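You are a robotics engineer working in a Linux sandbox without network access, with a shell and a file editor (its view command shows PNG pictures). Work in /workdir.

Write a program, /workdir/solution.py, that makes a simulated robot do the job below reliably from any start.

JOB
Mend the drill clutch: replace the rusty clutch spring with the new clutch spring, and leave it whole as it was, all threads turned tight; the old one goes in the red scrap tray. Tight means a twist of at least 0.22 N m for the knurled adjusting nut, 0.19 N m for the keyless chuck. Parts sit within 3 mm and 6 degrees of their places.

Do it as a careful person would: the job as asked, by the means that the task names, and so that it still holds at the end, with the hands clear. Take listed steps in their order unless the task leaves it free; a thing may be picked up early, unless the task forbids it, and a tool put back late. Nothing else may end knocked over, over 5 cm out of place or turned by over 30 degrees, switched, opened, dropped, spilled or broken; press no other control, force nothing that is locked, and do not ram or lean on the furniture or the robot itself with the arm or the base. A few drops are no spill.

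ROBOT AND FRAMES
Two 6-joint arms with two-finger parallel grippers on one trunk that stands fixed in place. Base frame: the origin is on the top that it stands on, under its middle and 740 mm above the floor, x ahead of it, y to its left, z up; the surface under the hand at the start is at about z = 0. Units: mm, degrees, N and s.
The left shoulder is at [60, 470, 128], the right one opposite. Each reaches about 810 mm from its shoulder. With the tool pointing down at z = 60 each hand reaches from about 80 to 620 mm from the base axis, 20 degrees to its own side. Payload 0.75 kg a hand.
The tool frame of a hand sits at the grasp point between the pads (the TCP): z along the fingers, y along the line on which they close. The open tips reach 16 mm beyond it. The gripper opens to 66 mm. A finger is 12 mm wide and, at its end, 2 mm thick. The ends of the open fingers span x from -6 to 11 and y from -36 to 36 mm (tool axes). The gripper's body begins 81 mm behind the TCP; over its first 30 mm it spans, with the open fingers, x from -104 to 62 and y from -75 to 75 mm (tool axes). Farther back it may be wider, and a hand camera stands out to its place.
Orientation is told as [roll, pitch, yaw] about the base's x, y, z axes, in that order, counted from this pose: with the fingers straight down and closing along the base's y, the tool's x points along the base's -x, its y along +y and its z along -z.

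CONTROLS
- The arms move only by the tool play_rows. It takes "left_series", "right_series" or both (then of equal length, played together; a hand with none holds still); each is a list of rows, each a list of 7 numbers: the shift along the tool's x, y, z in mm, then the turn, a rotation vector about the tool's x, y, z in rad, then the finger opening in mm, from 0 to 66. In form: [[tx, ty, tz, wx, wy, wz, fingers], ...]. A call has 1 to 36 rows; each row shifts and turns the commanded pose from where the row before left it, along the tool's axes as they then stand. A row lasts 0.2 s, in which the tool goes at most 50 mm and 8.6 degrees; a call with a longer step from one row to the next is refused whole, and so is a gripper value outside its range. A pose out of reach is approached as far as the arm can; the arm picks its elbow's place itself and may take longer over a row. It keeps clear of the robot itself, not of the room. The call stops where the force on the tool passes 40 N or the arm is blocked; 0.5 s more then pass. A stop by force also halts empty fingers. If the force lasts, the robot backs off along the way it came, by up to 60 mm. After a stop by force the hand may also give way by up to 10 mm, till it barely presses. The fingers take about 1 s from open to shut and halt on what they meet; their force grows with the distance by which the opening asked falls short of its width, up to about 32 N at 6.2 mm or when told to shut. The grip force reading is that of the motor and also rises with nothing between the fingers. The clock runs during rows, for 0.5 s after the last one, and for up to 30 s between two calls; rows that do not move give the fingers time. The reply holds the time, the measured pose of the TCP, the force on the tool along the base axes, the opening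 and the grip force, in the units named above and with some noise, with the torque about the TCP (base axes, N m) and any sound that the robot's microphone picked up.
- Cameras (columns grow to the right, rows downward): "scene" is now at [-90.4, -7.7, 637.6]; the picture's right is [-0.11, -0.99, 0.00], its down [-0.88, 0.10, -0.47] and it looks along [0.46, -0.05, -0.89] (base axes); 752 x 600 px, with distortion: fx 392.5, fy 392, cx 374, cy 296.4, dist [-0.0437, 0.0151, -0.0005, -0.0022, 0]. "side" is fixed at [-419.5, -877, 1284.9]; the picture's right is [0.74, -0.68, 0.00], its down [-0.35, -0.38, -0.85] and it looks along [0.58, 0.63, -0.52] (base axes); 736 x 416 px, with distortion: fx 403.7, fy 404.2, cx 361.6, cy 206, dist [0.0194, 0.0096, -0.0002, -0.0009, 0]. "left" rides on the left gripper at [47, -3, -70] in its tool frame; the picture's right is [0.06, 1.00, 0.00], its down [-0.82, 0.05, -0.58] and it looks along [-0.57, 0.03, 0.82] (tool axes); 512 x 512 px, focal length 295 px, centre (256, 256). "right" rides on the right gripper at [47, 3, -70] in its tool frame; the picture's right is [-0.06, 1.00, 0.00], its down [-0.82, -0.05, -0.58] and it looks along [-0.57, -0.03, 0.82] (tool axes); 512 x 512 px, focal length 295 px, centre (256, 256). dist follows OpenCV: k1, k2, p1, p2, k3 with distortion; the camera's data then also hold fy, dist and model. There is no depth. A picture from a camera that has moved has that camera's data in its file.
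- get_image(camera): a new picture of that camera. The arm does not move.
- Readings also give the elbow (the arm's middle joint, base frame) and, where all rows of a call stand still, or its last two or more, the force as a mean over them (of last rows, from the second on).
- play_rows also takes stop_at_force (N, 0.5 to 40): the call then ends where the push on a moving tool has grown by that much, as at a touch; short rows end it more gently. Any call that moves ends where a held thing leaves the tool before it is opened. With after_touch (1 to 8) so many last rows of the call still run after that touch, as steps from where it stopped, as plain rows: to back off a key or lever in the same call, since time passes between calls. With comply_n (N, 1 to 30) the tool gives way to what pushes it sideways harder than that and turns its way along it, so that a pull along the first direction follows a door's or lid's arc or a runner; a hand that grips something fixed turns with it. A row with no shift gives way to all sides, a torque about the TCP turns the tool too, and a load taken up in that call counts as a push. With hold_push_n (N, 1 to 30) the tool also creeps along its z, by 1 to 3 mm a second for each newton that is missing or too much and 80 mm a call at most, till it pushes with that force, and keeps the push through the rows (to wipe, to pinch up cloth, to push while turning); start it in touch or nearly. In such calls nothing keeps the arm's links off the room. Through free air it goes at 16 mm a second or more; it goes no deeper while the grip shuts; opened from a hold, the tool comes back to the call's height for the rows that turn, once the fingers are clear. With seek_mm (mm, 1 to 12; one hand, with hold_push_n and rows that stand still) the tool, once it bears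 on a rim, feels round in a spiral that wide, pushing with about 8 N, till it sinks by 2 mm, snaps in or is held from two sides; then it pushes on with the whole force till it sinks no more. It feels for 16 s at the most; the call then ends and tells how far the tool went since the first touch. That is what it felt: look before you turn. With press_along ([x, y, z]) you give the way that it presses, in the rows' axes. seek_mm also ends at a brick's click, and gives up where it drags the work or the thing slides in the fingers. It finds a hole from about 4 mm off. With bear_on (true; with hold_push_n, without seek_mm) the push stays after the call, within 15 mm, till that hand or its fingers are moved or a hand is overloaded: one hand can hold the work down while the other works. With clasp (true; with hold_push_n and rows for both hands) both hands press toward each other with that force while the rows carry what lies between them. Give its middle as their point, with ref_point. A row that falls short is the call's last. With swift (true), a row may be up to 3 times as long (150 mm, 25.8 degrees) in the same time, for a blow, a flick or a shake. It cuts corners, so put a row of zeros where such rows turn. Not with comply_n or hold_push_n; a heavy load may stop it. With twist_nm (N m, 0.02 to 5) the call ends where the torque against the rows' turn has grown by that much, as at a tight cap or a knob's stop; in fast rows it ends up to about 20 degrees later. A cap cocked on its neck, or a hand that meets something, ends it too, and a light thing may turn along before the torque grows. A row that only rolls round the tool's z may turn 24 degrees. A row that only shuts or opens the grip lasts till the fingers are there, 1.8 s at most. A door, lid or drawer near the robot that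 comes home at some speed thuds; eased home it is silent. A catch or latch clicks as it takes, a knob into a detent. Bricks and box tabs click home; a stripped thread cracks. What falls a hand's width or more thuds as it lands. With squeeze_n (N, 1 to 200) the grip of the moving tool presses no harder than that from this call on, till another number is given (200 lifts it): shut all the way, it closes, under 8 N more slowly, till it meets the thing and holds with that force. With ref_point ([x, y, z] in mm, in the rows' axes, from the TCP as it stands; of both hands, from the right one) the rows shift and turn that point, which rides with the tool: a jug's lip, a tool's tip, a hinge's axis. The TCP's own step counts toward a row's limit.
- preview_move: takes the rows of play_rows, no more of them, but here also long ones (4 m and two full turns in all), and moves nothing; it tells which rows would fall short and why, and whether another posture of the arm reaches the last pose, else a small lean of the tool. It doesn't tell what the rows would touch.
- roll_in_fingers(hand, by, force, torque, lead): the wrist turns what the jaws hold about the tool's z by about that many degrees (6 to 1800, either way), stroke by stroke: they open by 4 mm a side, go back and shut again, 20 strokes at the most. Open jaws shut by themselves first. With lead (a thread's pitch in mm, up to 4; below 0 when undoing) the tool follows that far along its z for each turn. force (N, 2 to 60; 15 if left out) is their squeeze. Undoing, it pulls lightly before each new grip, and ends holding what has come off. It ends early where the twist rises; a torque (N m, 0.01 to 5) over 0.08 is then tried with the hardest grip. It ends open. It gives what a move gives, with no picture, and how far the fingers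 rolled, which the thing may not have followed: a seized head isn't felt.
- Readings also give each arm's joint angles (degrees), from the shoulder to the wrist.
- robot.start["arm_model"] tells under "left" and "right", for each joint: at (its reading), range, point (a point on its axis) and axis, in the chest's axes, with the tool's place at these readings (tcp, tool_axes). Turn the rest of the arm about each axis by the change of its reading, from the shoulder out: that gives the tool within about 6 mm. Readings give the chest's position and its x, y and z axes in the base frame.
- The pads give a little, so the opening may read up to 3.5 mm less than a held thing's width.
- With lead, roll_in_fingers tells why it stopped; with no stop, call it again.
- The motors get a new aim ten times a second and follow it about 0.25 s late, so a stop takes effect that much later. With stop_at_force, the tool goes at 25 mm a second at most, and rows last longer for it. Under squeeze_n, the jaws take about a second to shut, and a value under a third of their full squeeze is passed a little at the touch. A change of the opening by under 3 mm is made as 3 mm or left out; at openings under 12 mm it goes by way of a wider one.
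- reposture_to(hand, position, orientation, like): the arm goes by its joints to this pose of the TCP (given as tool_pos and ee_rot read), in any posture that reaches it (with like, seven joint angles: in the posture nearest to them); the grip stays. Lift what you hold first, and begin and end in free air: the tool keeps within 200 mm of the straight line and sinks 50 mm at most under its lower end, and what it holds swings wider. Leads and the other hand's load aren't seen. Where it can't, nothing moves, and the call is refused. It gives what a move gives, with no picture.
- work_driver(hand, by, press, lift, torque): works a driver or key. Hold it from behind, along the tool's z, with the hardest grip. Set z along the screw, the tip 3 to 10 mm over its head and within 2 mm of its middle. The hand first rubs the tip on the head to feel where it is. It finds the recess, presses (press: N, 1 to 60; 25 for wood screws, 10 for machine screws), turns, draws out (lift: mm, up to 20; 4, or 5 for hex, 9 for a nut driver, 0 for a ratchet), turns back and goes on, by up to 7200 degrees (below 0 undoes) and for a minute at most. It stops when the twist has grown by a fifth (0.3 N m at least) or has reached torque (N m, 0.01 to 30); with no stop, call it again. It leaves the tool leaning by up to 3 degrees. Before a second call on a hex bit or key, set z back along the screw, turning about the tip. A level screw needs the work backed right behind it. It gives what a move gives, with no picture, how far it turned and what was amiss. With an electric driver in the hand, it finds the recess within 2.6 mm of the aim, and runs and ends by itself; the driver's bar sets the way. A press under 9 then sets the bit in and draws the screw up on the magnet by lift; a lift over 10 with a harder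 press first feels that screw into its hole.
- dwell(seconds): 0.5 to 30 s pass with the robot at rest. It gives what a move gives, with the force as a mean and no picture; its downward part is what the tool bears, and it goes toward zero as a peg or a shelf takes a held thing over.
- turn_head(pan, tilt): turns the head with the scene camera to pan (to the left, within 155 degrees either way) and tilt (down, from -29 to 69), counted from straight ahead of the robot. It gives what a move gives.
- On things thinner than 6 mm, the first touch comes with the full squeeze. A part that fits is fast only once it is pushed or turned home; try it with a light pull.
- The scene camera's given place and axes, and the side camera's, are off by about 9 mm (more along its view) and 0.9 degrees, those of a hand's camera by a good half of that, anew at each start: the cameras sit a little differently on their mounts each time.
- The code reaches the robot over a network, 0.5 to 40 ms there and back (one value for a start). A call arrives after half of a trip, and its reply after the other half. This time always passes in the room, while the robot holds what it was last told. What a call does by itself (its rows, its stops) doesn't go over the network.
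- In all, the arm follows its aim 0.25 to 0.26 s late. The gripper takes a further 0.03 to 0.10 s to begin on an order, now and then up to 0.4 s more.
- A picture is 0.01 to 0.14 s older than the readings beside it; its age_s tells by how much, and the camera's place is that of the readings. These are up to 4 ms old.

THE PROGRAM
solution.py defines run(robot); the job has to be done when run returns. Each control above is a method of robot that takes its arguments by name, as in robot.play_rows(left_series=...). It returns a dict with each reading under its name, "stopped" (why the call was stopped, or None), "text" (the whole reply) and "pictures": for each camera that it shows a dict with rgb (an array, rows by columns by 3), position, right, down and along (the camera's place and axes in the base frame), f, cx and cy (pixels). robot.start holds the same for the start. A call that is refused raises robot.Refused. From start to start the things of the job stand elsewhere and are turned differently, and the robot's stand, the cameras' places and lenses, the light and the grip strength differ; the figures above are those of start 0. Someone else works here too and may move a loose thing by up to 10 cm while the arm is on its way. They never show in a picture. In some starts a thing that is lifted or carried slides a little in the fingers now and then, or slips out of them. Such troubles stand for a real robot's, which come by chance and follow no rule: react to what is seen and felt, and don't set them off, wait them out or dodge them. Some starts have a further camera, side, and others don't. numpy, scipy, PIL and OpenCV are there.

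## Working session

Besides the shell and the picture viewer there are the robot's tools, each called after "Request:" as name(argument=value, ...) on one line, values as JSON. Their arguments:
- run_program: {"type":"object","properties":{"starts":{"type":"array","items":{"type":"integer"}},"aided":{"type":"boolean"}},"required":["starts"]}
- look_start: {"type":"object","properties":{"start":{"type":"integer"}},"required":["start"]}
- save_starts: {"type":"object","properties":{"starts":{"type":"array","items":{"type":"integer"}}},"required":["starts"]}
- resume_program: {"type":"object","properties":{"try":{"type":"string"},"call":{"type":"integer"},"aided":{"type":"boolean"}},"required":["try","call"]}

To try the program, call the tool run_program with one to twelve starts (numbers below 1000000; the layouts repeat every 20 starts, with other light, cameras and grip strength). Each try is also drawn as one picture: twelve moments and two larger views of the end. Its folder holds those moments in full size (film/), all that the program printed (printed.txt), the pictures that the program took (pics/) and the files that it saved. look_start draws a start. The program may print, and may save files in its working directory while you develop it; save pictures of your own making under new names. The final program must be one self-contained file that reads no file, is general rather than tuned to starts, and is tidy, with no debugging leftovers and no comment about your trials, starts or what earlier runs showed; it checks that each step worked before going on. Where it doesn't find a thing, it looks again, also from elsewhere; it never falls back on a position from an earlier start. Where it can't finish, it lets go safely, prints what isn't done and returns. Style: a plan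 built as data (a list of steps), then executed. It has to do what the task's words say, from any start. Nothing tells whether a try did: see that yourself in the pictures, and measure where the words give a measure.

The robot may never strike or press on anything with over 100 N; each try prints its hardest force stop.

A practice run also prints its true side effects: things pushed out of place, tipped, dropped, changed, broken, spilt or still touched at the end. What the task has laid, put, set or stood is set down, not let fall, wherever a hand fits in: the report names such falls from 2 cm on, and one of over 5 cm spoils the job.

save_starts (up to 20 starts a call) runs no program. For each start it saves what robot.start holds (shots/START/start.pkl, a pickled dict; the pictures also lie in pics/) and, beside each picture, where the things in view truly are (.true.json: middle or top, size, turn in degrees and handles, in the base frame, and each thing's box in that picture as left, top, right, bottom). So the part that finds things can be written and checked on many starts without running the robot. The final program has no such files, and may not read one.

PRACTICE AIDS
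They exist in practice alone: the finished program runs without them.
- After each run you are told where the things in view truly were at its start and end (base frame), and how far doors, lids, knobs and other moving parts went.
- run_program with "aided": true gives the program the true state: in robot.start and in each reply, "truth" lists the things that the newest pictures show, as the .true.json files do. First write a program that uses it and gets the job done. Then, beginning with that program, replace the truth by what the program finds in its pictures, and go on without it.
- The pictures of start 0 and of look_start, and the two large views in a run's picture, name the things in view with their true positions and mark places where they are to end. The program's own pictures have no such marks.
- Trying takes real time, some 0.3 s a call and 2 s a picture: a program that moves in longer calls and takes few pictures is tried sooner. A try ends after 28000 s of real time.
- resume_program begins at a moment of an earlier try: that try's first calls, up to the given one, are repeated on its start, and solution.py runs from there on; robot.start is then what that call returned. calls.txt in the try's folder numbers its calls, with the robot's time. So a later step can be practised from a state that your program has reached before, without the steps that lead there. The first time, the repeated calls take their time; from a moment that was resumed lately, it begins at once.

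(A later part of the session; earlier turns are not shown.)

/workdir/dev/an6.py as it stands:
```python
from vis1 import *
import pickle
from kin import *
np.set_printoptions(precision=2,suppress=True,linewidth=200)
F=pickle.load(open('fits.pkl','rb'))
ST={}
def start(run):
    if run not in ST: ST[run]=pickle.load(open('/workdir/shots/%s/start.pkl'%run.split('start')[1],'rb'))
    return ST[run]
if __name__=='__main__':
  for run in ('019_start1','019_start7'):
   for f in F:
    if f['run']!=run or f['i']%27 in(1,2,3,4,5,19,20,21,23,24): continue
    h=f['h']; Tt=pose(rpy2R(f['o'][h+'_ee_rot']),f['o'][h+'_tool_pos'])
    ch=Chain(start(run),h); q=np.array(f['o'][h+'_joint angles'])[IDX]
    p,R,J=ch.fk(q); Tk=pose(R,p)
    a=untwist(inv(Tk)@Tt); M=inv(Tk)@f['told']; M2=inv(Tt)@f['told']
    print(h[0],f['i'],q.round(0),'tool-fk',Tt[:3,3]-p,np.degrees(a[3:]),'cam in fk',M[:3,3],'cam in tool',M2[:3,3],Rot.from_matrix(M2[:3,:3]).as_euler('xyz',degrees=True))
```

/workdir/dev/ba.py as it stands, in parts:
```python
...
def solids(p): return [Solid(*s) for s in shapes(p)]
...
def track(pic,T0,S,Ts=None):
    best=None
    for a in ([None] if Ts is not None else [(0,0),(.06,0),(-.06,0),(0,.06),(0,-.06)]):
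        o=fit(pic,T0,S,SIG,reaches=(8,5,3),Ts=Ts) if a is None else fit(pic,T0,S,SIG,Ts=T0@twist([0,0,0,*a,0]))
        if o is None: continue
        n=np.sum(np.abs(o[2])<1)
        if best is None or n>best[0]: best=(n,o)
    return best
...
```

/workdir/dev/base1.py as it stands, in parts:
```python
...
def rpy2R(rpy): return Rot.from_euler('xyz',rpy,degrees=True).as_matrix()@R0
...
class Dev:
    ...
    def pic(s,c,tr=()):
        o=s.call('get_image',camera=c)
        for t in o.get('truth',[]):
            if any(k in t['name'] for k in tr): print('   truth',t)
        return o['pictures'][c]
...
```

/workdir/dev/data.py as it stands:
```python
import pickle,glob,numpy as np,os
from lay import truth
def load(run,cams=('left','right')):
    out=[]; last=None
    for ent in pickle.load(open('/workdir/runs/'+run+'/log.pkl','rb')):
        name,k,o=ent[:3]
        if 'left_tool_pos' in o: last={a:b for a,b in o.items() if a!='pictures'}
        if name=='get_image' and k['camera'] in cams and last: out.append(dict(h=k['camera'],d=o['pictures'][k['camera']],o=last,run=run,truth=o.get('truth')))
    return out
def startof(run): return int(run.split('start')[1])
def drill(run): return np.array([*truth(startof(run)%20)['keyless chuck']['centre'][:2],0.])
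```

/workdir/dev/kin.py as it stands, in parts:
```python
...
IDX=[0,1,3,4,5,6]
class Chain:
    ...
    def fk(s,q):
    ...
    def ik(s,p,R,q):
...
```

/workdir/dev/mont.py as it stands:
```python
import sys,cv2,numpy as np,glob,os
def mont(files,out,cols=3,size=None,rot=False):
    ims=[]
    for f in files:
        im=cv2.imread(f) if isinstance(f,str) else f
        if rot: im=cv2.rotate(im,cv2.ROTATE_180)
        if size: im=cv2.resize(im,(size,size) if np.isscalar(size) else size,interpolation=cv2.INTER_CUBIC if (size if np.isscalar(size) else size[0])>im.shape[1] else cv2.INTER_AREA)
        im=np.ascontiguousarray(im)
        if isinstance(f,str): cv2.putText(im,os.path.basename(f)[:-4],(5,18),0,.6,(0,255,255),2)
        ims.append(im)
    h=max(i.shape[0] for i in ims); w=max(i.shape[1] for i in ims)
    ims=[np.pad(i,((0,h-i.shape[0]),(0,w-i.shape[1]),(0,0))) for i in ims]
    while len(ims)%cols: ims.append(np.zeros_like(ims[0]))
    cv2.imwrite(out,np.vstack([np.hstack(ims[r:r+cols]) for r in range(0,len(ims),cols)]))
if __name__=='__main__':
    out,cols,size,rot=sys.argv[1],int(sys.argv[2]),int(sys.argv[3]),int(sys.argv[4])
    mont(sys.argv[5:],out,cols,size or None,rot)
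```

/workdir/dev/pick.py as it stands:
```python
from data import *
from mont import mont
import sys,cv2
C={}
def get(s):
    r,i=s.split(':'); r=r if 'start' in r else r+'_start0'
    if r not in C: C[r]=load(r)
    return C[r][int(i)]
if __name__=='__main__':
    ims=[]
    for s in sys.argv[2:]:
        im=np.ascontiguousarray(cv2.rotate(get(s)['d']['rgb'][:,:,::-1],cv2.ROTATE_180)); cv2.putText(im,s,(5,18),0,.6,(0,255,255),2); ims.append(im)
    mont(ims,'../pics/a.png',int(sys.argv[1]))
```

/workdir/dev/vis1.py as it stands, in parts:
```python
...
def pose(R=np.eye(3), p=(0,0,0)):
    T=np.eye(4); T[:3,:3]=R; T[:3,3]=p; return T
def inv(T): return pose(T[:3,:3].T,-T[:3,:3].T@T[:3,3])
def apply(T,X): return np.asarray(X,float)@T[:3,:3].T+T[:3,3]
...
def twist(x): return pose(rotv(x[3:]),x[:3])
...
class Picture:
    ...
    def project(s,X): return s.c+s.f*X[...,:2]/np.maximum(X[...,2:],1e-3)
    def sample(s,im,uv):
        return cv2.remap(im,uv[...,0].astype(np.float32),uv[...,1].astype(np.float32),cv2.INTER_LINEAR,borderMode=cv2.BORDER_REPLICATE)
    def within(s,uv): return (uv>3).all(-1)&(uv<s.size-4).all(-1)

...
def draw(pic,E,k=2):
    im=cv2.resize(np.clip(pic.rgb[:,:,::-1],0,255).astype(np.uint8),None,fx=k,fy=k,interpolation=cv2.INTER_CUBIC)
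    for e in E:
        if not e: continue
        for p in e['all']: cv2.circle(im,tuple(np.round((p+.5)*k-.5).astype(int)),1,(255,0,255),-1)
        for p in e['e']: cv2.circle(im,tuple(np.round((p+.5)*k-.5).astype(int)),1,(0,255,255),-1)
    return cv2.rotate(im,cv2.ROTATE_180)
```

View /workdir/pics/a.png

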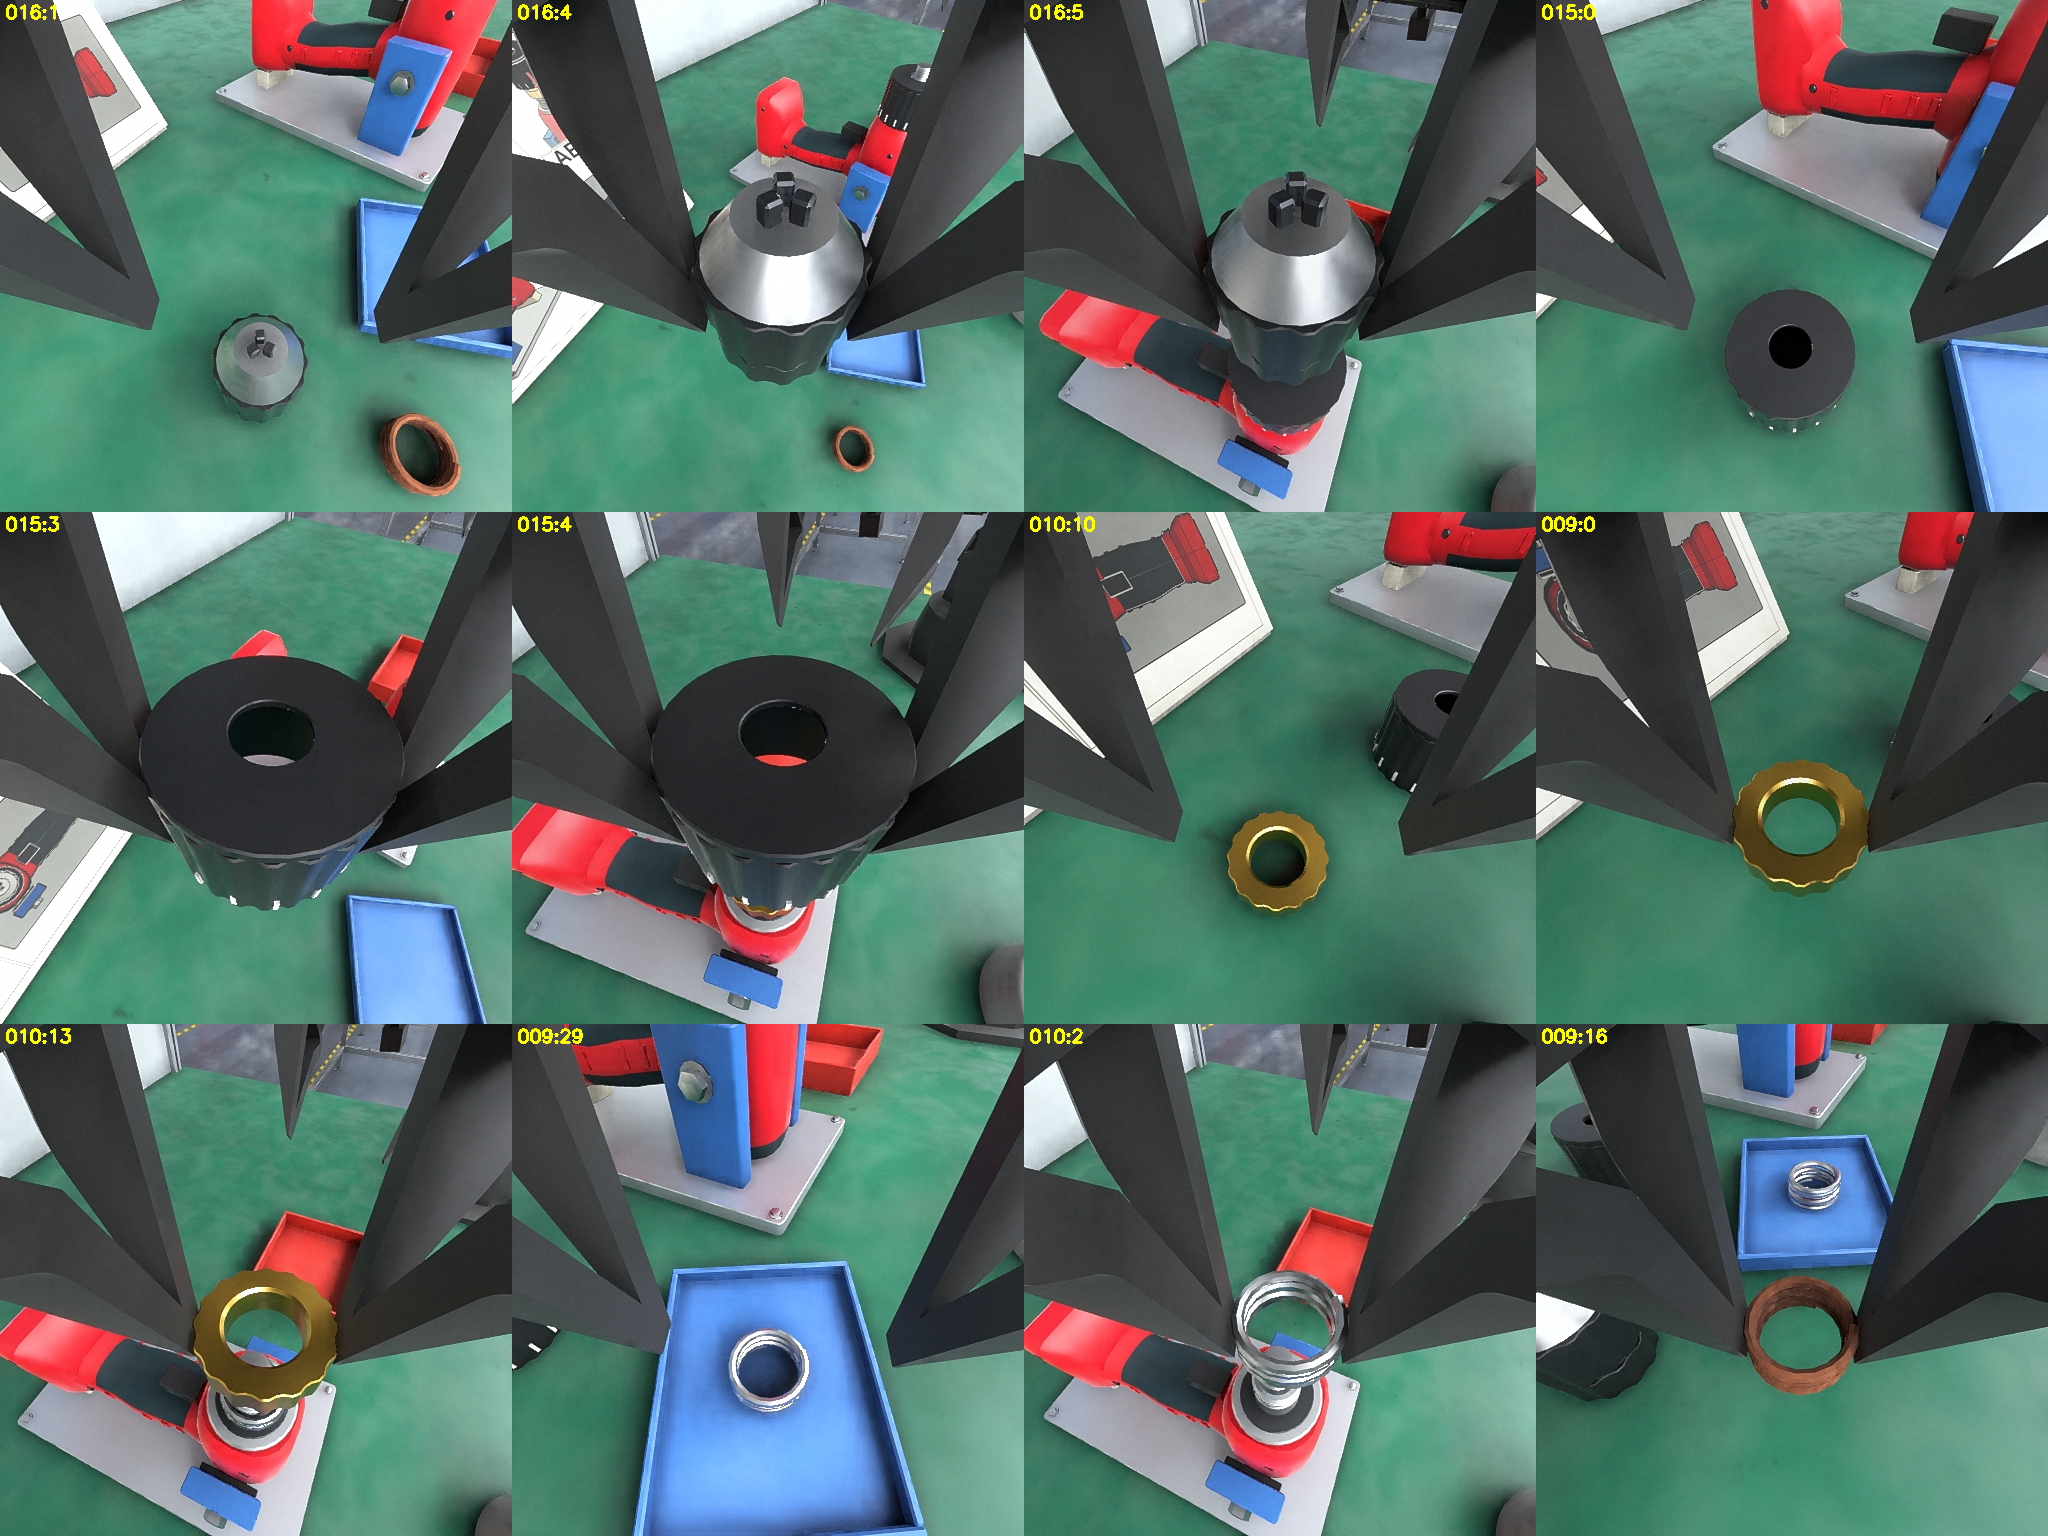

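```bash
cd /workdir/dev; cat > an9.py <<'E'
from an6 import *
import matplotlib
E
python3 -c "import matplotlib; print(matplotlib.__version__)"; cat > an9.py <<'E'
from an6 import *
import sys
run=sys.argv[1]; h=sys.argv[2]
log=pickle.load(open('/workdir/runs/'+run+'/log.pkl','rb'))
ch=Chain(start(run),h)
# true command: rows accumulate; recover from reposture + rows with roll limit
rows=[]
qc=None
for name,k,o,cmd in log:
    if name=='reposture_to' and k['hand']==h:
        T=pose(rpy2R(k['orientation']),k['position']); qc=ch.ik(T[:3,3],T[:3,:3],np.array(o[h+'_joint angles'])[IDX])
    elif name=='play_rows' and h+'_series' in k and qc is not None:
        for r in k[h+'_series']:
            T=T@twist(np.array(r[:6])); qc=ch.ik(T[:3,3],T[:3,:3],qc)
            if abs(qc[5])>175:
                qc[5]=np.sign(qc[5])*175; p,R,_=ch.fk(qc); T=pose(R,p)
    else: continue
    q=ch.ik(np.array(o[h+'_tool_pos']),rpy2R(o[h+'_ee_rot']),np.array(o[h+'_joint angles'])[IDX])
    J=ch.fk(q)[2]; tau=J.T@np.r_[o[h+'_force'],np.array(o[h+'_torque'])*1000]/1000
    rows.append((qc.copy(),q,tau))
for a,b in zip(rows,rows[1:]):
    print(' | '.join('%6.2f %5.2f %5.2f'%(np.clip(b[1][j]-a[1][j],-99,99),b[0][j]-b[1][j],b[2][j]) for j in range(6)))
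E
python3 an9.py 019_start13 left
```

```text
  0.11 -0.13 -0.18 |   0.00 -0.50 -0.38 |   0.08 -0.00 -1.80 |   0.00  0.20 -0.07 |  -0.08 -0.10 -0.57 |   0.11 -0.09 -0.01
  0.03 -0.16 -0.17 |   0.02 -0.52  0.05 |   0.14 -0.14 -1.86 |   0.00  0.20 -0.07 |   0.04 -0.14 -0.94 |   0.03 -0.13 -0.05
 -0.01 -0.15 -0.11 |  -0.02 -0.50 -0.36 |   0.04 -0.18 -0.46 |  -0.00  0.20  0.00 |  -0.02 -0.12  0.00 |  -0.01 -0.12 -0.01
  0.00 -0.15 -0.08 |   0.00 -0.50 -0.04 |   0.00 -0.18 -0.30 |   0.00  0.20  0.00 |   0.00 -0.12 -0.09 |   0.00 -0.12 -0.03
  0.00 -0.15 -0.04 |  -0.00 -0.50  0.18 |   0.02 -0.20 -0.27 |   0.00  0.20  0.04 |  -0.02 -0.10 -0.21 |   0.00 -0.12 -0.01
 -0.14 -0.01  0.16 |  10.80  0.24  0.75 |  -0.42 -1.21  2.84 |   0.00  0.20 -0.02 | -10.18 -0.02  1.63 |  -0.01 -0.11  0.01
 -0.20  0.20  0.20 |   9.67 -0.04  0.45 |  -7.30 -0.87  2.69 |   0.22  0.01  0.20 |  -2.39 -0.08  1.79 |  44.51  0.38 -0.00
  0.13  0.07 -0.13 |   0.25 -0.28  0.50 |  -0.27 -0.61  1.57 |  -0.13  0.07 -0.13 |  -0.05 -0.02  0.88 | -89.46 -0.15  0.02
 -0.06  0.12 -0.08 |  -5.54 -1.16 -0.55 |  10.84 -0.34 -3.22 |   0.54 -0.44  0.09 | -29.61 -0.10 -1.82 |  44.44  0.40  0.05
  0.00  0.12 -0.22 |  11.59 -0.18  0.76 | -12.74 -0.87  2.99 |  -0.44  0.00 -0.15 |  25.35  0.25  1.59 |   0.10  0.30  0.00
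  0.03  0.09 -0.13 |   0.31 -0.50  0.28 |  -0.39 -0.47  2.10 |   0.18 -0.13 -0.01 |   0.46 -0.23  1.22 |  55.01  0.29  0.02
  0.03  0.07 -0.11 |   0.03 -0.52 -0.15 |  -0.07 -0.42  0.91 |  -0.18 -0.03 -0.10 |  -0.08 -0.14  0.86 | -99.00 -0.25  0.00
 -0.09  0.15  0.18 |  -9.29 -1.53  1.22 |   0.08 -0.25  0.38 |   0.23 -0.22  0.17 | -11.45 -0.29 -0.34 |  54.65  0.09 -0.00
 -0.04  0.19 -0.00 |  20.44 -0.22  1.88 | -29.52 -1.07  3.93 |  -0.06 -0.16  0.08 |   8.18  0.12  2.62 |  -0.09  0.18  0.00
  0.13  0.06  0.01 |   0.44 -0.67 -0.23 |  -0.74 -0.32  1.28 |  -0.07 -0.04  0.10 |   0.07  0.00  1.25 |  80.11  0.08  0.00
  0.00  0.07 -0.43 |   0.07 -0.74  2.06 |   0.05 -0.38  3.47 |  -0.02 -0.06 -0.12 |   0.11 -0.16  2.10 |  79.76  0.32  0.02
  0.06  0.01  0.19 |  -0.00 -0.72  0.94 |  -0.20 -0.21  3.18 |  -0.00 -0.16  0.03 |   0.23 -0.38  2.43 |  15.54 -0.17 -0.04
 -0.07  0.08 -0.00 |  -0.00 -0.72 -0.86 |   0.11 -0.30 -1.56 |   0.12 -0.23  0.01 |  -0.31 -0.03 -0.92 | -79.38 -0.80  0.01
 -6.52 -2.66  0.10 |   3.87 13.72  1.02 | -10.36 -39.44  2.94 |   2.60  0.35 -0.13 |   6.51 16.92  2.53 |  79.41 -0.21  0.00
 -4.32 -3.33 -0.07 |  21.35 -7.62 -0.60 | -30.99 -8.45  0.11 |   3.80  2.45 -0.09 |  -9.33 19.61  0.74 | -10.68  1.48  0.01
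 -0.00 -1.46 -0.24 |  -0.33  2.92 -0.87 |   2.35 -21.00 -0.74 |   0.43  0.84 -0.11 |  -2.51 22.02 -0.52 |   1.12  9.35 -0.03
  9.43 -0.17 -0.08 | -16.66 30.05 -0.66 |  36.47 -80.25 -4.34 |  -6.01  0.49  0.12 | -18.89 52.61 -3.62 | -20.82  8.54  0.05
 -1.36 -1.86 -0.41 |  15.70 -19.18  0.47 | -33.10 -0.50  1.63 |   0.38  2.03 -0.22 |  16.32  0.30  2.21 |   6.50  9.62 -0.04
 -0.05  0.65 -0.17 |   2.96 -22.14  0.19 |  -6.99  6.50  0.50 |  -1.15 -10.34  0.02 |   7.24 -6.94  0.77 |   0.42 14.53  0.01
 -9.26  2.02 -1.43 | -31.44 -10.62  2.05 |  74.00 -17.92 -1.63 |  81.73 -69.63  0.15 | -55.63 31.58 -1.36 | -77.39 79.95 -0.10
 -2.97  4.00 -1.17 |  -9.11 -4.82  1.69 |   8.06 -30.70 -1.51 | -24.32 -50.49  0.24 |   1.75 48.85 -1.45 |  21.18 61.21  0.09
  0.03  3.76  0.86 |  -0.06 -5.09  0.22 |   0.04 -28.94  0.36 |   2.72 -51.57 -0.08 |   0.61 45.80  0.21 |  -2.69 63.20 -0.06
 -0.00  4.00  0.34 |   0.01 -5.32 -1.45 |  -0.03 -28.10 -1.08 |   2.00 -54.17  0.07 |  -0.46 45.25  0.12 |  -1.63 65.53 -0.14
 -0.03  4.27 -0.71 |  -0.05 -5.24  1.90 |   0.86 -30.21 -0.75 |  -2.75 -52.58  0.14 |  -0.52 47.72 -0.74 |   2.81 63.30  0.06
  0.12  4.37 -0.83 |  -0.41 -4.64  0.98 |  -0.02 -31.06 -2.05 |  -0.16 -52.18  0.13 |  -0.13 48.31 -1.36 |   0.45 63.64 -0.14
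  0.43  4.99 -0.96 |  -2.63 -1.16  1.78 |   0.93 -35.98 -1.29 |  -6.69 -46.69  0.17 |   1.20 52.12 -1.33 |   7.80 57.91  0.06
 -1.05  4.79 -0.28 |  -0.03 -0.13  1.74 |  -0.57 -37.63  1.74 |  -1.60 -46.00 -0.21 |   0.74 52.48  0.50 |   0.24 55.89  0.09
  0.07  5.01  0.08 |  -0.03  0.30  2.74 |  -0.22 -38.58  1.54 |  -3.11 -43.17 -0.12 |   0.50 54.10  0.02 |   2.52 53.28  0.11
 -0.02  4.96 -0.20 |  -0.05  0.22  2.02 |  -0.00 -38.18  0.45 |   0.63 -43.42 -0.20 |   0.06 53.64 -0.37 |  -1.10 53.93 -0.07
  0.02  4.40  0.74 |   1.10 -2.14 -0.51 |  -0.27 -33.06  1.81 |   6.92 -48.28 -0.34 |  -0.51 48.66  1.24 |  -7.01 59.37 -0.09
 -0.02  4.33  0.32 |   0.01 -1.29  0.42 |  -0.58 -34.46  2.31 |  -2.42 -46.36 -0.28 |   0.18 50.58  0.89 |   2.28 57.00  0.06
 -0.06  4.30  0.20 |   0.05 -2.26 -0.60 |   0.31 -32.92 -1.17 |   1.70 -47.21  0.17 |   0.16 49.56 -0.30 |  -2.09 58.78 -0.05
 -0.34  4.40 -0.52 |  -0.01 -3.18 -1.77 |   0.29 -31.24 -1.53 |   2.66 -49.85  0.10 |  -0.12 47.71 -0.26 |  -2.84 61.37 -0.11
  0.53  4.26 -0.27 |   0.71 -4.27 -2.03 |   0.02 -29.30 -1.73 |   1.28 -51.76  0.17 |  -2.01 47.18 -0.23 |  -1.19 62.67 -0.09
 -0.03  4.48  0.03 |   0.10 -3.66 -0.19 |   0.02 -30.96  0.48 |  -1.95 -50.36 -0.02 |   0.34 48.77  0.37 |   1.76 61.06  0.05
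  0.09  3.87  1.07 |   0.24 -4.18 -0.69 |  -0.00 -30.08  1.04 |   1.48 -51.07 -0.20 |  -0.15 47.78  0.85 |  -0.95 61.69 -0.10
 -0.33  3.99  1.32 |   0.42 -4.42 -0.86 |  -0.23 -30.15  1.47 |   2.04 -52.41 -0.26 |   0.54 46.80  1.03 |  -3.33 63.54 -0.11
 -0.23  4.40 -0.57 |   0.01 -4.68  1.30 |   0.02 -30.84 -0.91 |  -3.55 -49.89  0.17 |   0.49 48.54 -0.86 |   4.76 60.50  0.06
  0.67  3.95  0.30 |   0.04 -4.69 -0.51 |  -0.05 -29.13  0.94 |   2.17 -51.88 -0.23 |  -1.44 47.21  0.72 |  -2.36 62.36 -0.08
 -0.69  4.04  0.62 |   0.04 -4.26  0.46 |  -0.20 -30.75  1.99 |  -1.77 -50.05 -0.19 |   1.15 48.21  0.77 |   1.56 60.71  0.08
  0.08  4.21 -0.77 |  -0.02 -4.40  1.79 |  -0.01 -31.01  0.34 |  -2.55 -48.21 -0.03 |  -0.11 49.44 -0.37 |   3.17 58.60  0.10
 -0.76  4.69 -0.71 |  -1.99 -1.31  0.81 |   0.24 -36.38 -2.19 |  -2.58 -46.08  0.38 |   1.45 52.68 -1.47 |   1.70 56.19  0.07
  0.68  4.66 -0.44 |  -0.06 -2.55  0.56 |   0.99 -33.57  0.20 |   2.05 -47.58  0.01 |  -0.79 50.59 -0.28 |  -0.98 58.49  0.08
  0.04  4.80  0.71 |   0.20 -2.94 -0.27 |  -0.01 -32.25  1.64 |   1.22 -48.08 -0.35 |   0.42 48.81  0.87 |  -1.59 59.59 -0.13
  0.07  4.81 -0.79 |  -0.16 -1.99  1.57 |   0.04 -35.36 -1.37 |  -3.68 -46.17  0.14 |  -0.42 52.23 -1.00 |   3.85 56.52  0.00
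 -0.08  4.72  0.06 |   0.01 -1.77  1.58 |  -0.12 -35.24  1.90 |   0.84 -46.71 -0.49 |   0.26 51.24  0.38 |  -1.60 57.26 -0.14
 -0.26  4.73  0.52 |  -0.03 -1.52  1.69 |  -0.08 -36.00  1.65 |  -0.58 -45.44 -0.20 |   1.00 51.90  0.39 |   1.17 56.68  0.03
  0.07  5.06 -0.97 |   0.04 -2.60  0.98 |   0.41 -34.68 -2.65 |   0.70 -46.26  0.21 |  -0.52 51.32 -1.53 |  -0.56 57.80 -0.11
  0.71  4.58  0.05 |  -0.03 -2.65 -1.23 |   0.11 -32.88 -0.22 |   5.09 -50.90 -0.06 |  -1.89 48.75  0.30 |  -3.89 61.84 -0.10
  0.06  4.65  0.16 |  -0.01 -2.54 -1.17 |   0.03 -32.91 -0.08 |   0.29 -51.35 -0.07 |  -0.21 49.27  0.39 |  -0.30 62.35 -0.10
  0.60  4.37  0.17 |   0.37 -3.75 -1.90 |   0.04 -30.56 -1.62 |   2.33 -52.66  0.15 |  -0.15 47.53 -0.11 |  -1.08 64.23 -0.13
  0.81  5.40 -0.02 |  -5.61 36.81  3.17 |  -8.16 -78.33  2.39 | -20.59 -33.17 -0.33 |   9.40 80.60  0.39 |  22.73 44.69  0.06
-51.04  0.09  0.17 | -17.46 -0.87 -0.15 |   2.72 -0.11 -2.26 | -39.35 -0.42  0.23 |  69.79  0.28 -1.42 | -99.00 -0.14 -0.03Traceback (most recent call last):
  File "<string>", line 1, in <module>
    import matplotlib; print(matplotlib.__version__)
    ^^^^^^^^^^^^^^^^^
ModuleNotFoundError: No module named 'matplotlib'
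```

```bash
cd /workdir/dev; python3 - <<'E'
from pick import *
ims=[]
for s in ['019_start1:27','019_start1:30','019_start1:31','019_start7:0','019_start7:4','019_start6:27']:
    im=np.ascontiguousarray(cv2.rotate(get(s)['d']['rgb'][:,:,::-1],cv2.ROTATE_180)); im=(255*(im/255.)**.6).astype(np.uint8); cv2.putText(im,s,(5,18),0,.6,(0,255,255),2); ims.append(im)
mont(ims,'../pics/a.png',3)
E
```

```text
(no output)
```

View /workdir/pics/a.png

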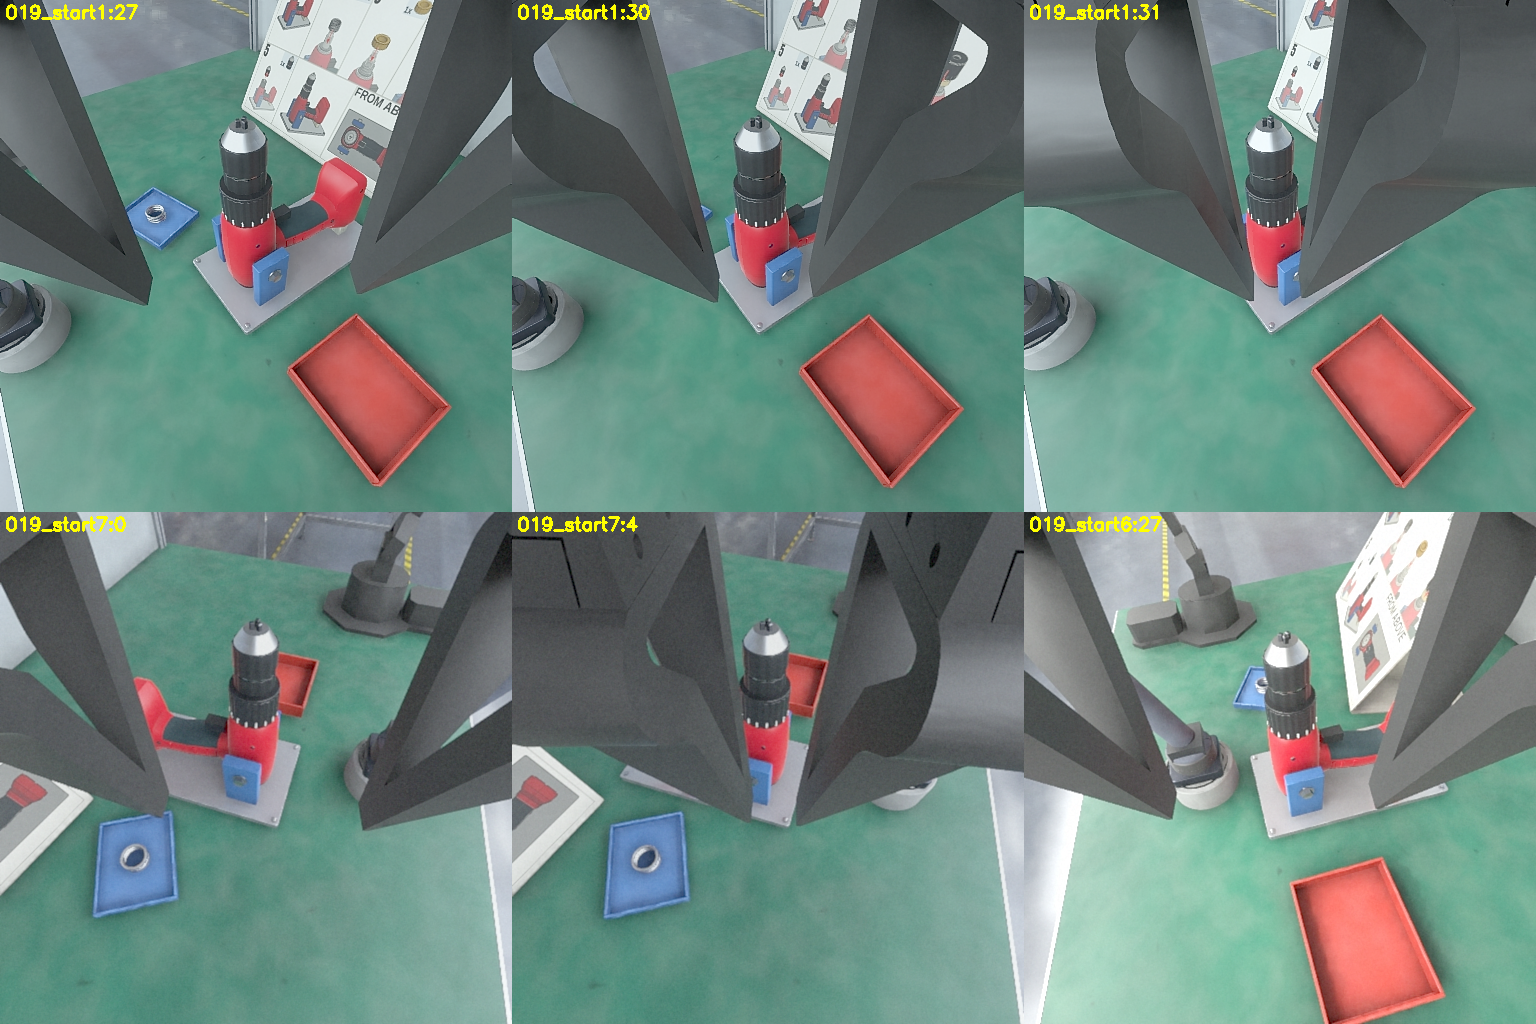

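```bash
cd /workdir/dev; cat > vis2.py <<'E'
from vis1 import *
import vis1
MOUNT={h:pose(Rot.from_euler('xyz',[-35.1,0,90-3.45*s],degrees=True).as_matrix(),[47.2,-2.9*s,-70.2]) for h,s in(('left',1),('right',-1))}
class Pic(Picture):
    def __init__(s,d):
        super().__init__(d); c=s.cls
        c['coloured']=np.maximum(np.maximum(c['green'],c['blue']),c['red'])
def find(pic,uv,n,inside,outside,reach):
    s=np.arange(-reach-4,reach+5)
    P=uv[:,None]+n[:,None]*s[None,:,None]
    A=pic.sample(pic.cls[inside],P); B=pic.sample(pic.cls[outside],P)
    m=len(s)
    sc=(A[:,0:m-8]+A[:,1:m-7]+A[:,2:m-6])*(B[:,6:m-2]+B[:,7:m-1]+B[:,8:m])/9
    col=pic.sample(pic.rgb,P)
    step=np.linalg.norm(col[:,5:m-3]-col[:,3:m-5],axis=2)
    step=step/(step.max(1,keepdims=True)+1e-6)
    val=(sc>.6)*(sc+.5*step)*(1-.3*np.abs(s[4:-4])/reach)
    k=val.argmax(1); good=val.max(1)>0
    e=uv+n*s[4:-4][k][:,None]
    for _ in range(2):
        q=np.arange(-3.5,3.6,.5)
        col=pic.sample(pic.rgb,e[:,None]+n[:,None]*q[None,:,None])
        ci,co=col[:,:3].mean(1),col[:,-3:].mean(1); dd=co-ci
        y=np.clip(np.einsum('nkc,nc->nk',col-ci[:,None],dd)/(np.sum(dd*dd,1)+1e-6)[:,None],0,1)
        e=e+n*((.5-y[:,2:-2]).sum(1)*.5)[:,None]
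    return e,good&pic.within(e)
E
cat > fb.py <<'E'
from vis2 import *
from data import *
from mont import mont
from scipy.optimize import least_squares
np.set_printoptions(precision=2,suppress=True,linewidth=200)
V=np.array([[-22,0,-35],[-6,0,16],[6,1,16],[14,14,-15.]])
def curve(V,w):
    X=[];D=[];sg=[]
    for s in(1,-1):
        W=(V+[0,w/2,0])*[1,s,1]
        for a,b,t in((0,1,np.linspace(0,.95,30)),(1,2,np.linspace(.2,.8,5)),(2,3,np.linspace(.08,1,22))):
            X.append(W[a]+(W[b]-W[a])*t[:,None]); D.append(np.tile((W[b]-W[a])*s,(len(t),1)))
    return np.vstack(X),np.vstack(D)
runs=['019_start%d'%s for s in(1,2,6,7,13,19)]
G={}
for r in runs:
    for i,x in enumerate(load(r)):
        if i%27 in(0,1,2,3,4,8,13,16,17,18): G.setdefault((r,x['h']),[]).append(x)
keys=list(G); M={k:np.zeros(6) for k in keys}
for k in keys:
    for x in G[k]:
        p=Pic(x['d']); p.cls={c:p.cls[c] for c in('plain','coloured')}; p.a=p.b=p.v=None; x['pic']=p; x['w']=x['o'][k[1]+'_width']
def obs(k,x,reach):
    T=inv(MOUNT[k[1]]@twist(M[k])); pic=x['pic']
    X,D=curve(V,x['w']); uv=pic.project(apply(T,X)); d=pic.project(apply(T,X+1e-3*D))-uv
    n=np.c_[d[:,1],-d[:,0]]/np.linalg.norm(d,axis=1)[:,None]
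    e,g=find(pic,uv,n,'plain','coloured',reach)
    return e,n,g&pic.within(uv),uv
for reach in(40,30,20,12,8,5,3,3):
    O=[(j,x,obs(k,x,reach)) for j,k in enumerate(keys) for x in G[k]]
    def unpack(z):
        W=V.copy(); W[:,:2]=z[:8].reshape(4,2); return W,z[8:].reshape(-1,6)
    def res(z,pr=True):
        W,m=unpack(z); Ts=[inv(MOUNT[k[1]]@twist(a)) for k,a in zip(keys,m)]
        r=np.concatenate([np.sum((x['pic'].project(apply(Ts[j],curve(W,x['w'])[0][g]))-e[g])*n[g],1) for j,x,(e,n,g,_) in O])
        if not pr: return r
        s=max(.5,reach/3)
        return np.r_[np.sign(r)*s*np.sqrt(np.log1p((r/s)**2))/s,(m/[3,3,3,.008,.008,.008]).ravel(),(W[1,0]+W[2,0])/.1]
    z=least_squares(res,np.r_[V[:,:2].ravel(),np.ravel([M[k] for k in keys])],max_nfev=5,x_scale='jac').x
    V,m=unpack(z)
    for k,a in zip(keys,m): M[k]=a
    r=res(z,False); print(reach,len(r),np.median(np.abs(r)).round(2),V.ravel(),flush=True)
for k in keys: print(k,M[k][:3],np.degrees(M[k][3:]))
pickle.dump((V,M),open('finger.pkl','wb'))
ims=[]
for j,x,(e,n,g,uv) in O[::21]: ims.append(draw(x['pic'],[dict(all=uv,e=e[g])],1))
mont(ims,'../pics/a.png',3)
E
time python3 fb.py
```

```text
40 11575 1.56 [-24.56   4.5  -35.    -6.    -0.19  16.     6.02  -0.47  16.    10.63  19.22 -15.  ]
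30 10989 0.94 [-24.31   4.84 -35.    -5.18  -0.63  16.     5.2   -0.19  16.    10.38  16.7  -15.  ]
20 10675 0.47 [-23.75   4.86 -35.    -5.15  -0.37  16.     5.17  -0.    16.    10.47  16.49 -15.  ]
12 10205 0.24 [-23.65   4.97 -35.    -5.15  -0.19  16.     5.16   0.07  16.    10.59  16.16 -15.  ]
8 9944 0.18 [-23.63   5.04 -35.    -5.15  -0.12  16.     5.16   0.11  16.    10.64  16.02 -15.  ]
5 9746 0.15 [-23.69   5.08 -35.    -5.15  -0.09  16.     5.16   0.11  16.    10.63  16.02 -15.  ]
3 9625 0.14 [-23.75   5.1  -35.    -5.14  -0.09  16.     5.16   0.11  16.    10.61  16.01 -15.  ]
3 9623 0.14 [-23.75   5.1  -35.    -5.14  -0.09  16.     5.16   0.11  16.    10.61  16.02 -15.  ]
('019_start1', 'left') [-0.03  3.54 -3.57] [0.06 0.43 0.59]
('019_start1', 'right') [-0.63 -2.02  1.82] [-0.72 -0.19 -0.07]
('019_start2', 'left') [1.78 6.02 2.51] [ 0.11 -0.03 -0.24]
('019_start2', 'right') [3.56 6.26 6.02] [ 0.01 -0.35  0.06]
('019_start6', 'left') [-0.39  5.86  3.14] [-0.31  0.02  0.28]
('019_start6', 'right') [-1.33 -0.24 -0.75] [-0.35 -0.24 -0.2 ]
('019_start7', 'left') [ 1.66  5.11 -2.08] [ 0.71  0.25 -0.31]
('019_start7', 'right') [-0.58  3.65 -6.02] [-0.43 -0.05 -0.1 ]
('019_start13', 'left') [-5.55  3.99  1.22] [ 0.22  1.01 -0.09]
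('019_start13', 'right') [-2.34  0.53 -0.13] [-0.34 -0.84  0.38]
('019_start19', 'left') [-1.18  3.22 -8.81] [0.51 0.82 0.1 ]
('019_start19', 'right') [0.72 3.08 6.15] [-0.28 -0.17  0.29]
real	1m9.244s
user	1m13.818s
sys	0m1.466s
```

View /workdir/pics/a.png

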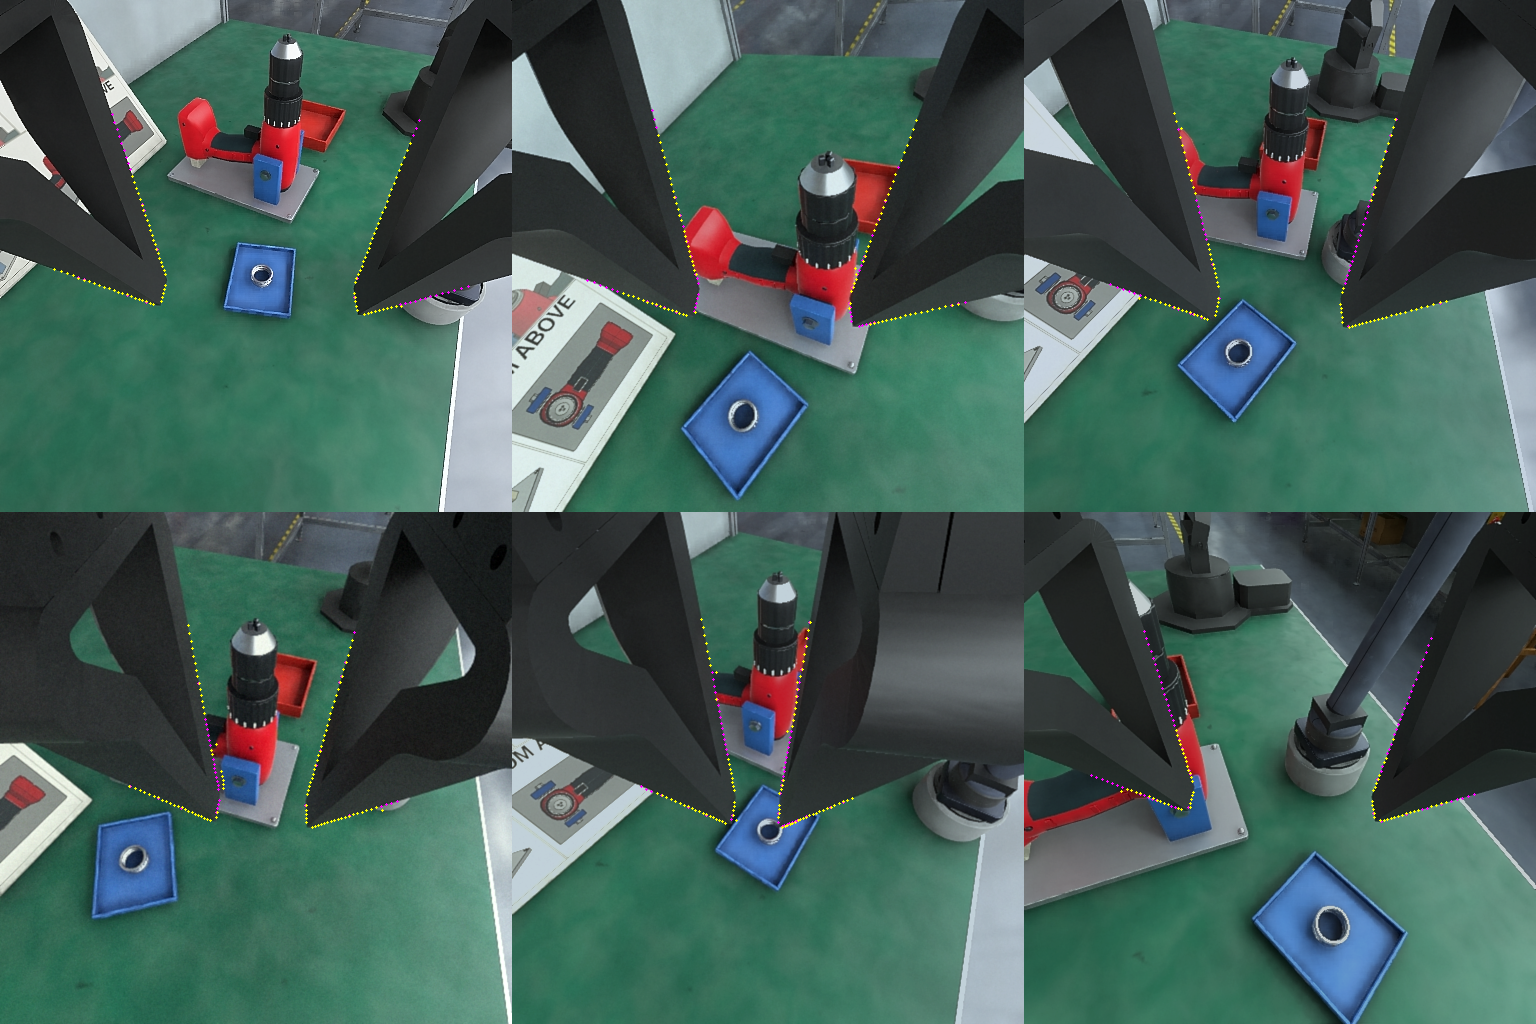

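```bash
cd /workdir/dev; cat > side.py <<'E'
from ba import *
from pick import get
S=solids(P); ims=[]
for s in sys.argv[1:]:
    x=get(s); pic=Picture(x['d']); T0=inv(pose(p=drill(x['run'])))@pic.told
    b=track(pic,T0,S); T=b[1][0]; e=T[:3,3]; u=np.array([-e[1],e[0],0])/np.hypot(*e[:2]); k=7
    print(s,b[0],e)
    rr,zz=np.meshgrid(np.arange(-35*k,35*k)/k,245-np.arange(0,125*k)/k)
    X=rr[...,None]*u+zz[...,None]*[0,0,1]
    uv=pic.project(apply(inv(T),X)).astype(np.float32)
    im=cv2.remap(pic.rgb[:,:,::-1],uv[...,0],uv[...,1],cv2.INTER_CUBIC); im=(255*np.clip(im/255,0,1)**.65).astype(np.uint8).copy()
    for z in range(125,245,5):
        y=(245-z)*k
        for r in range(-30,31,5): cv2.circle(im,((35+r)*k,y),1,(0,0,255) if z%10==0 and r%10==0 else (0,255,255),-1)
        if z%10==0: cv2.putText(im,str(z),(0,y+4),0,.4,(255,255,255))
    ims.append(im)
mont(ims,'../pics/a.png',len(ims))
E
python3 side.py 002:6 007:6 009:6 009:22
```

```text
002:6 117 [-23.78 140.56 163.32]
007:6 43 [-33.51 102.17 175.65]
009:6 42 [-34.33 104.59 173.05]
009:22 47 [-35.61 110.29 160.72]
```

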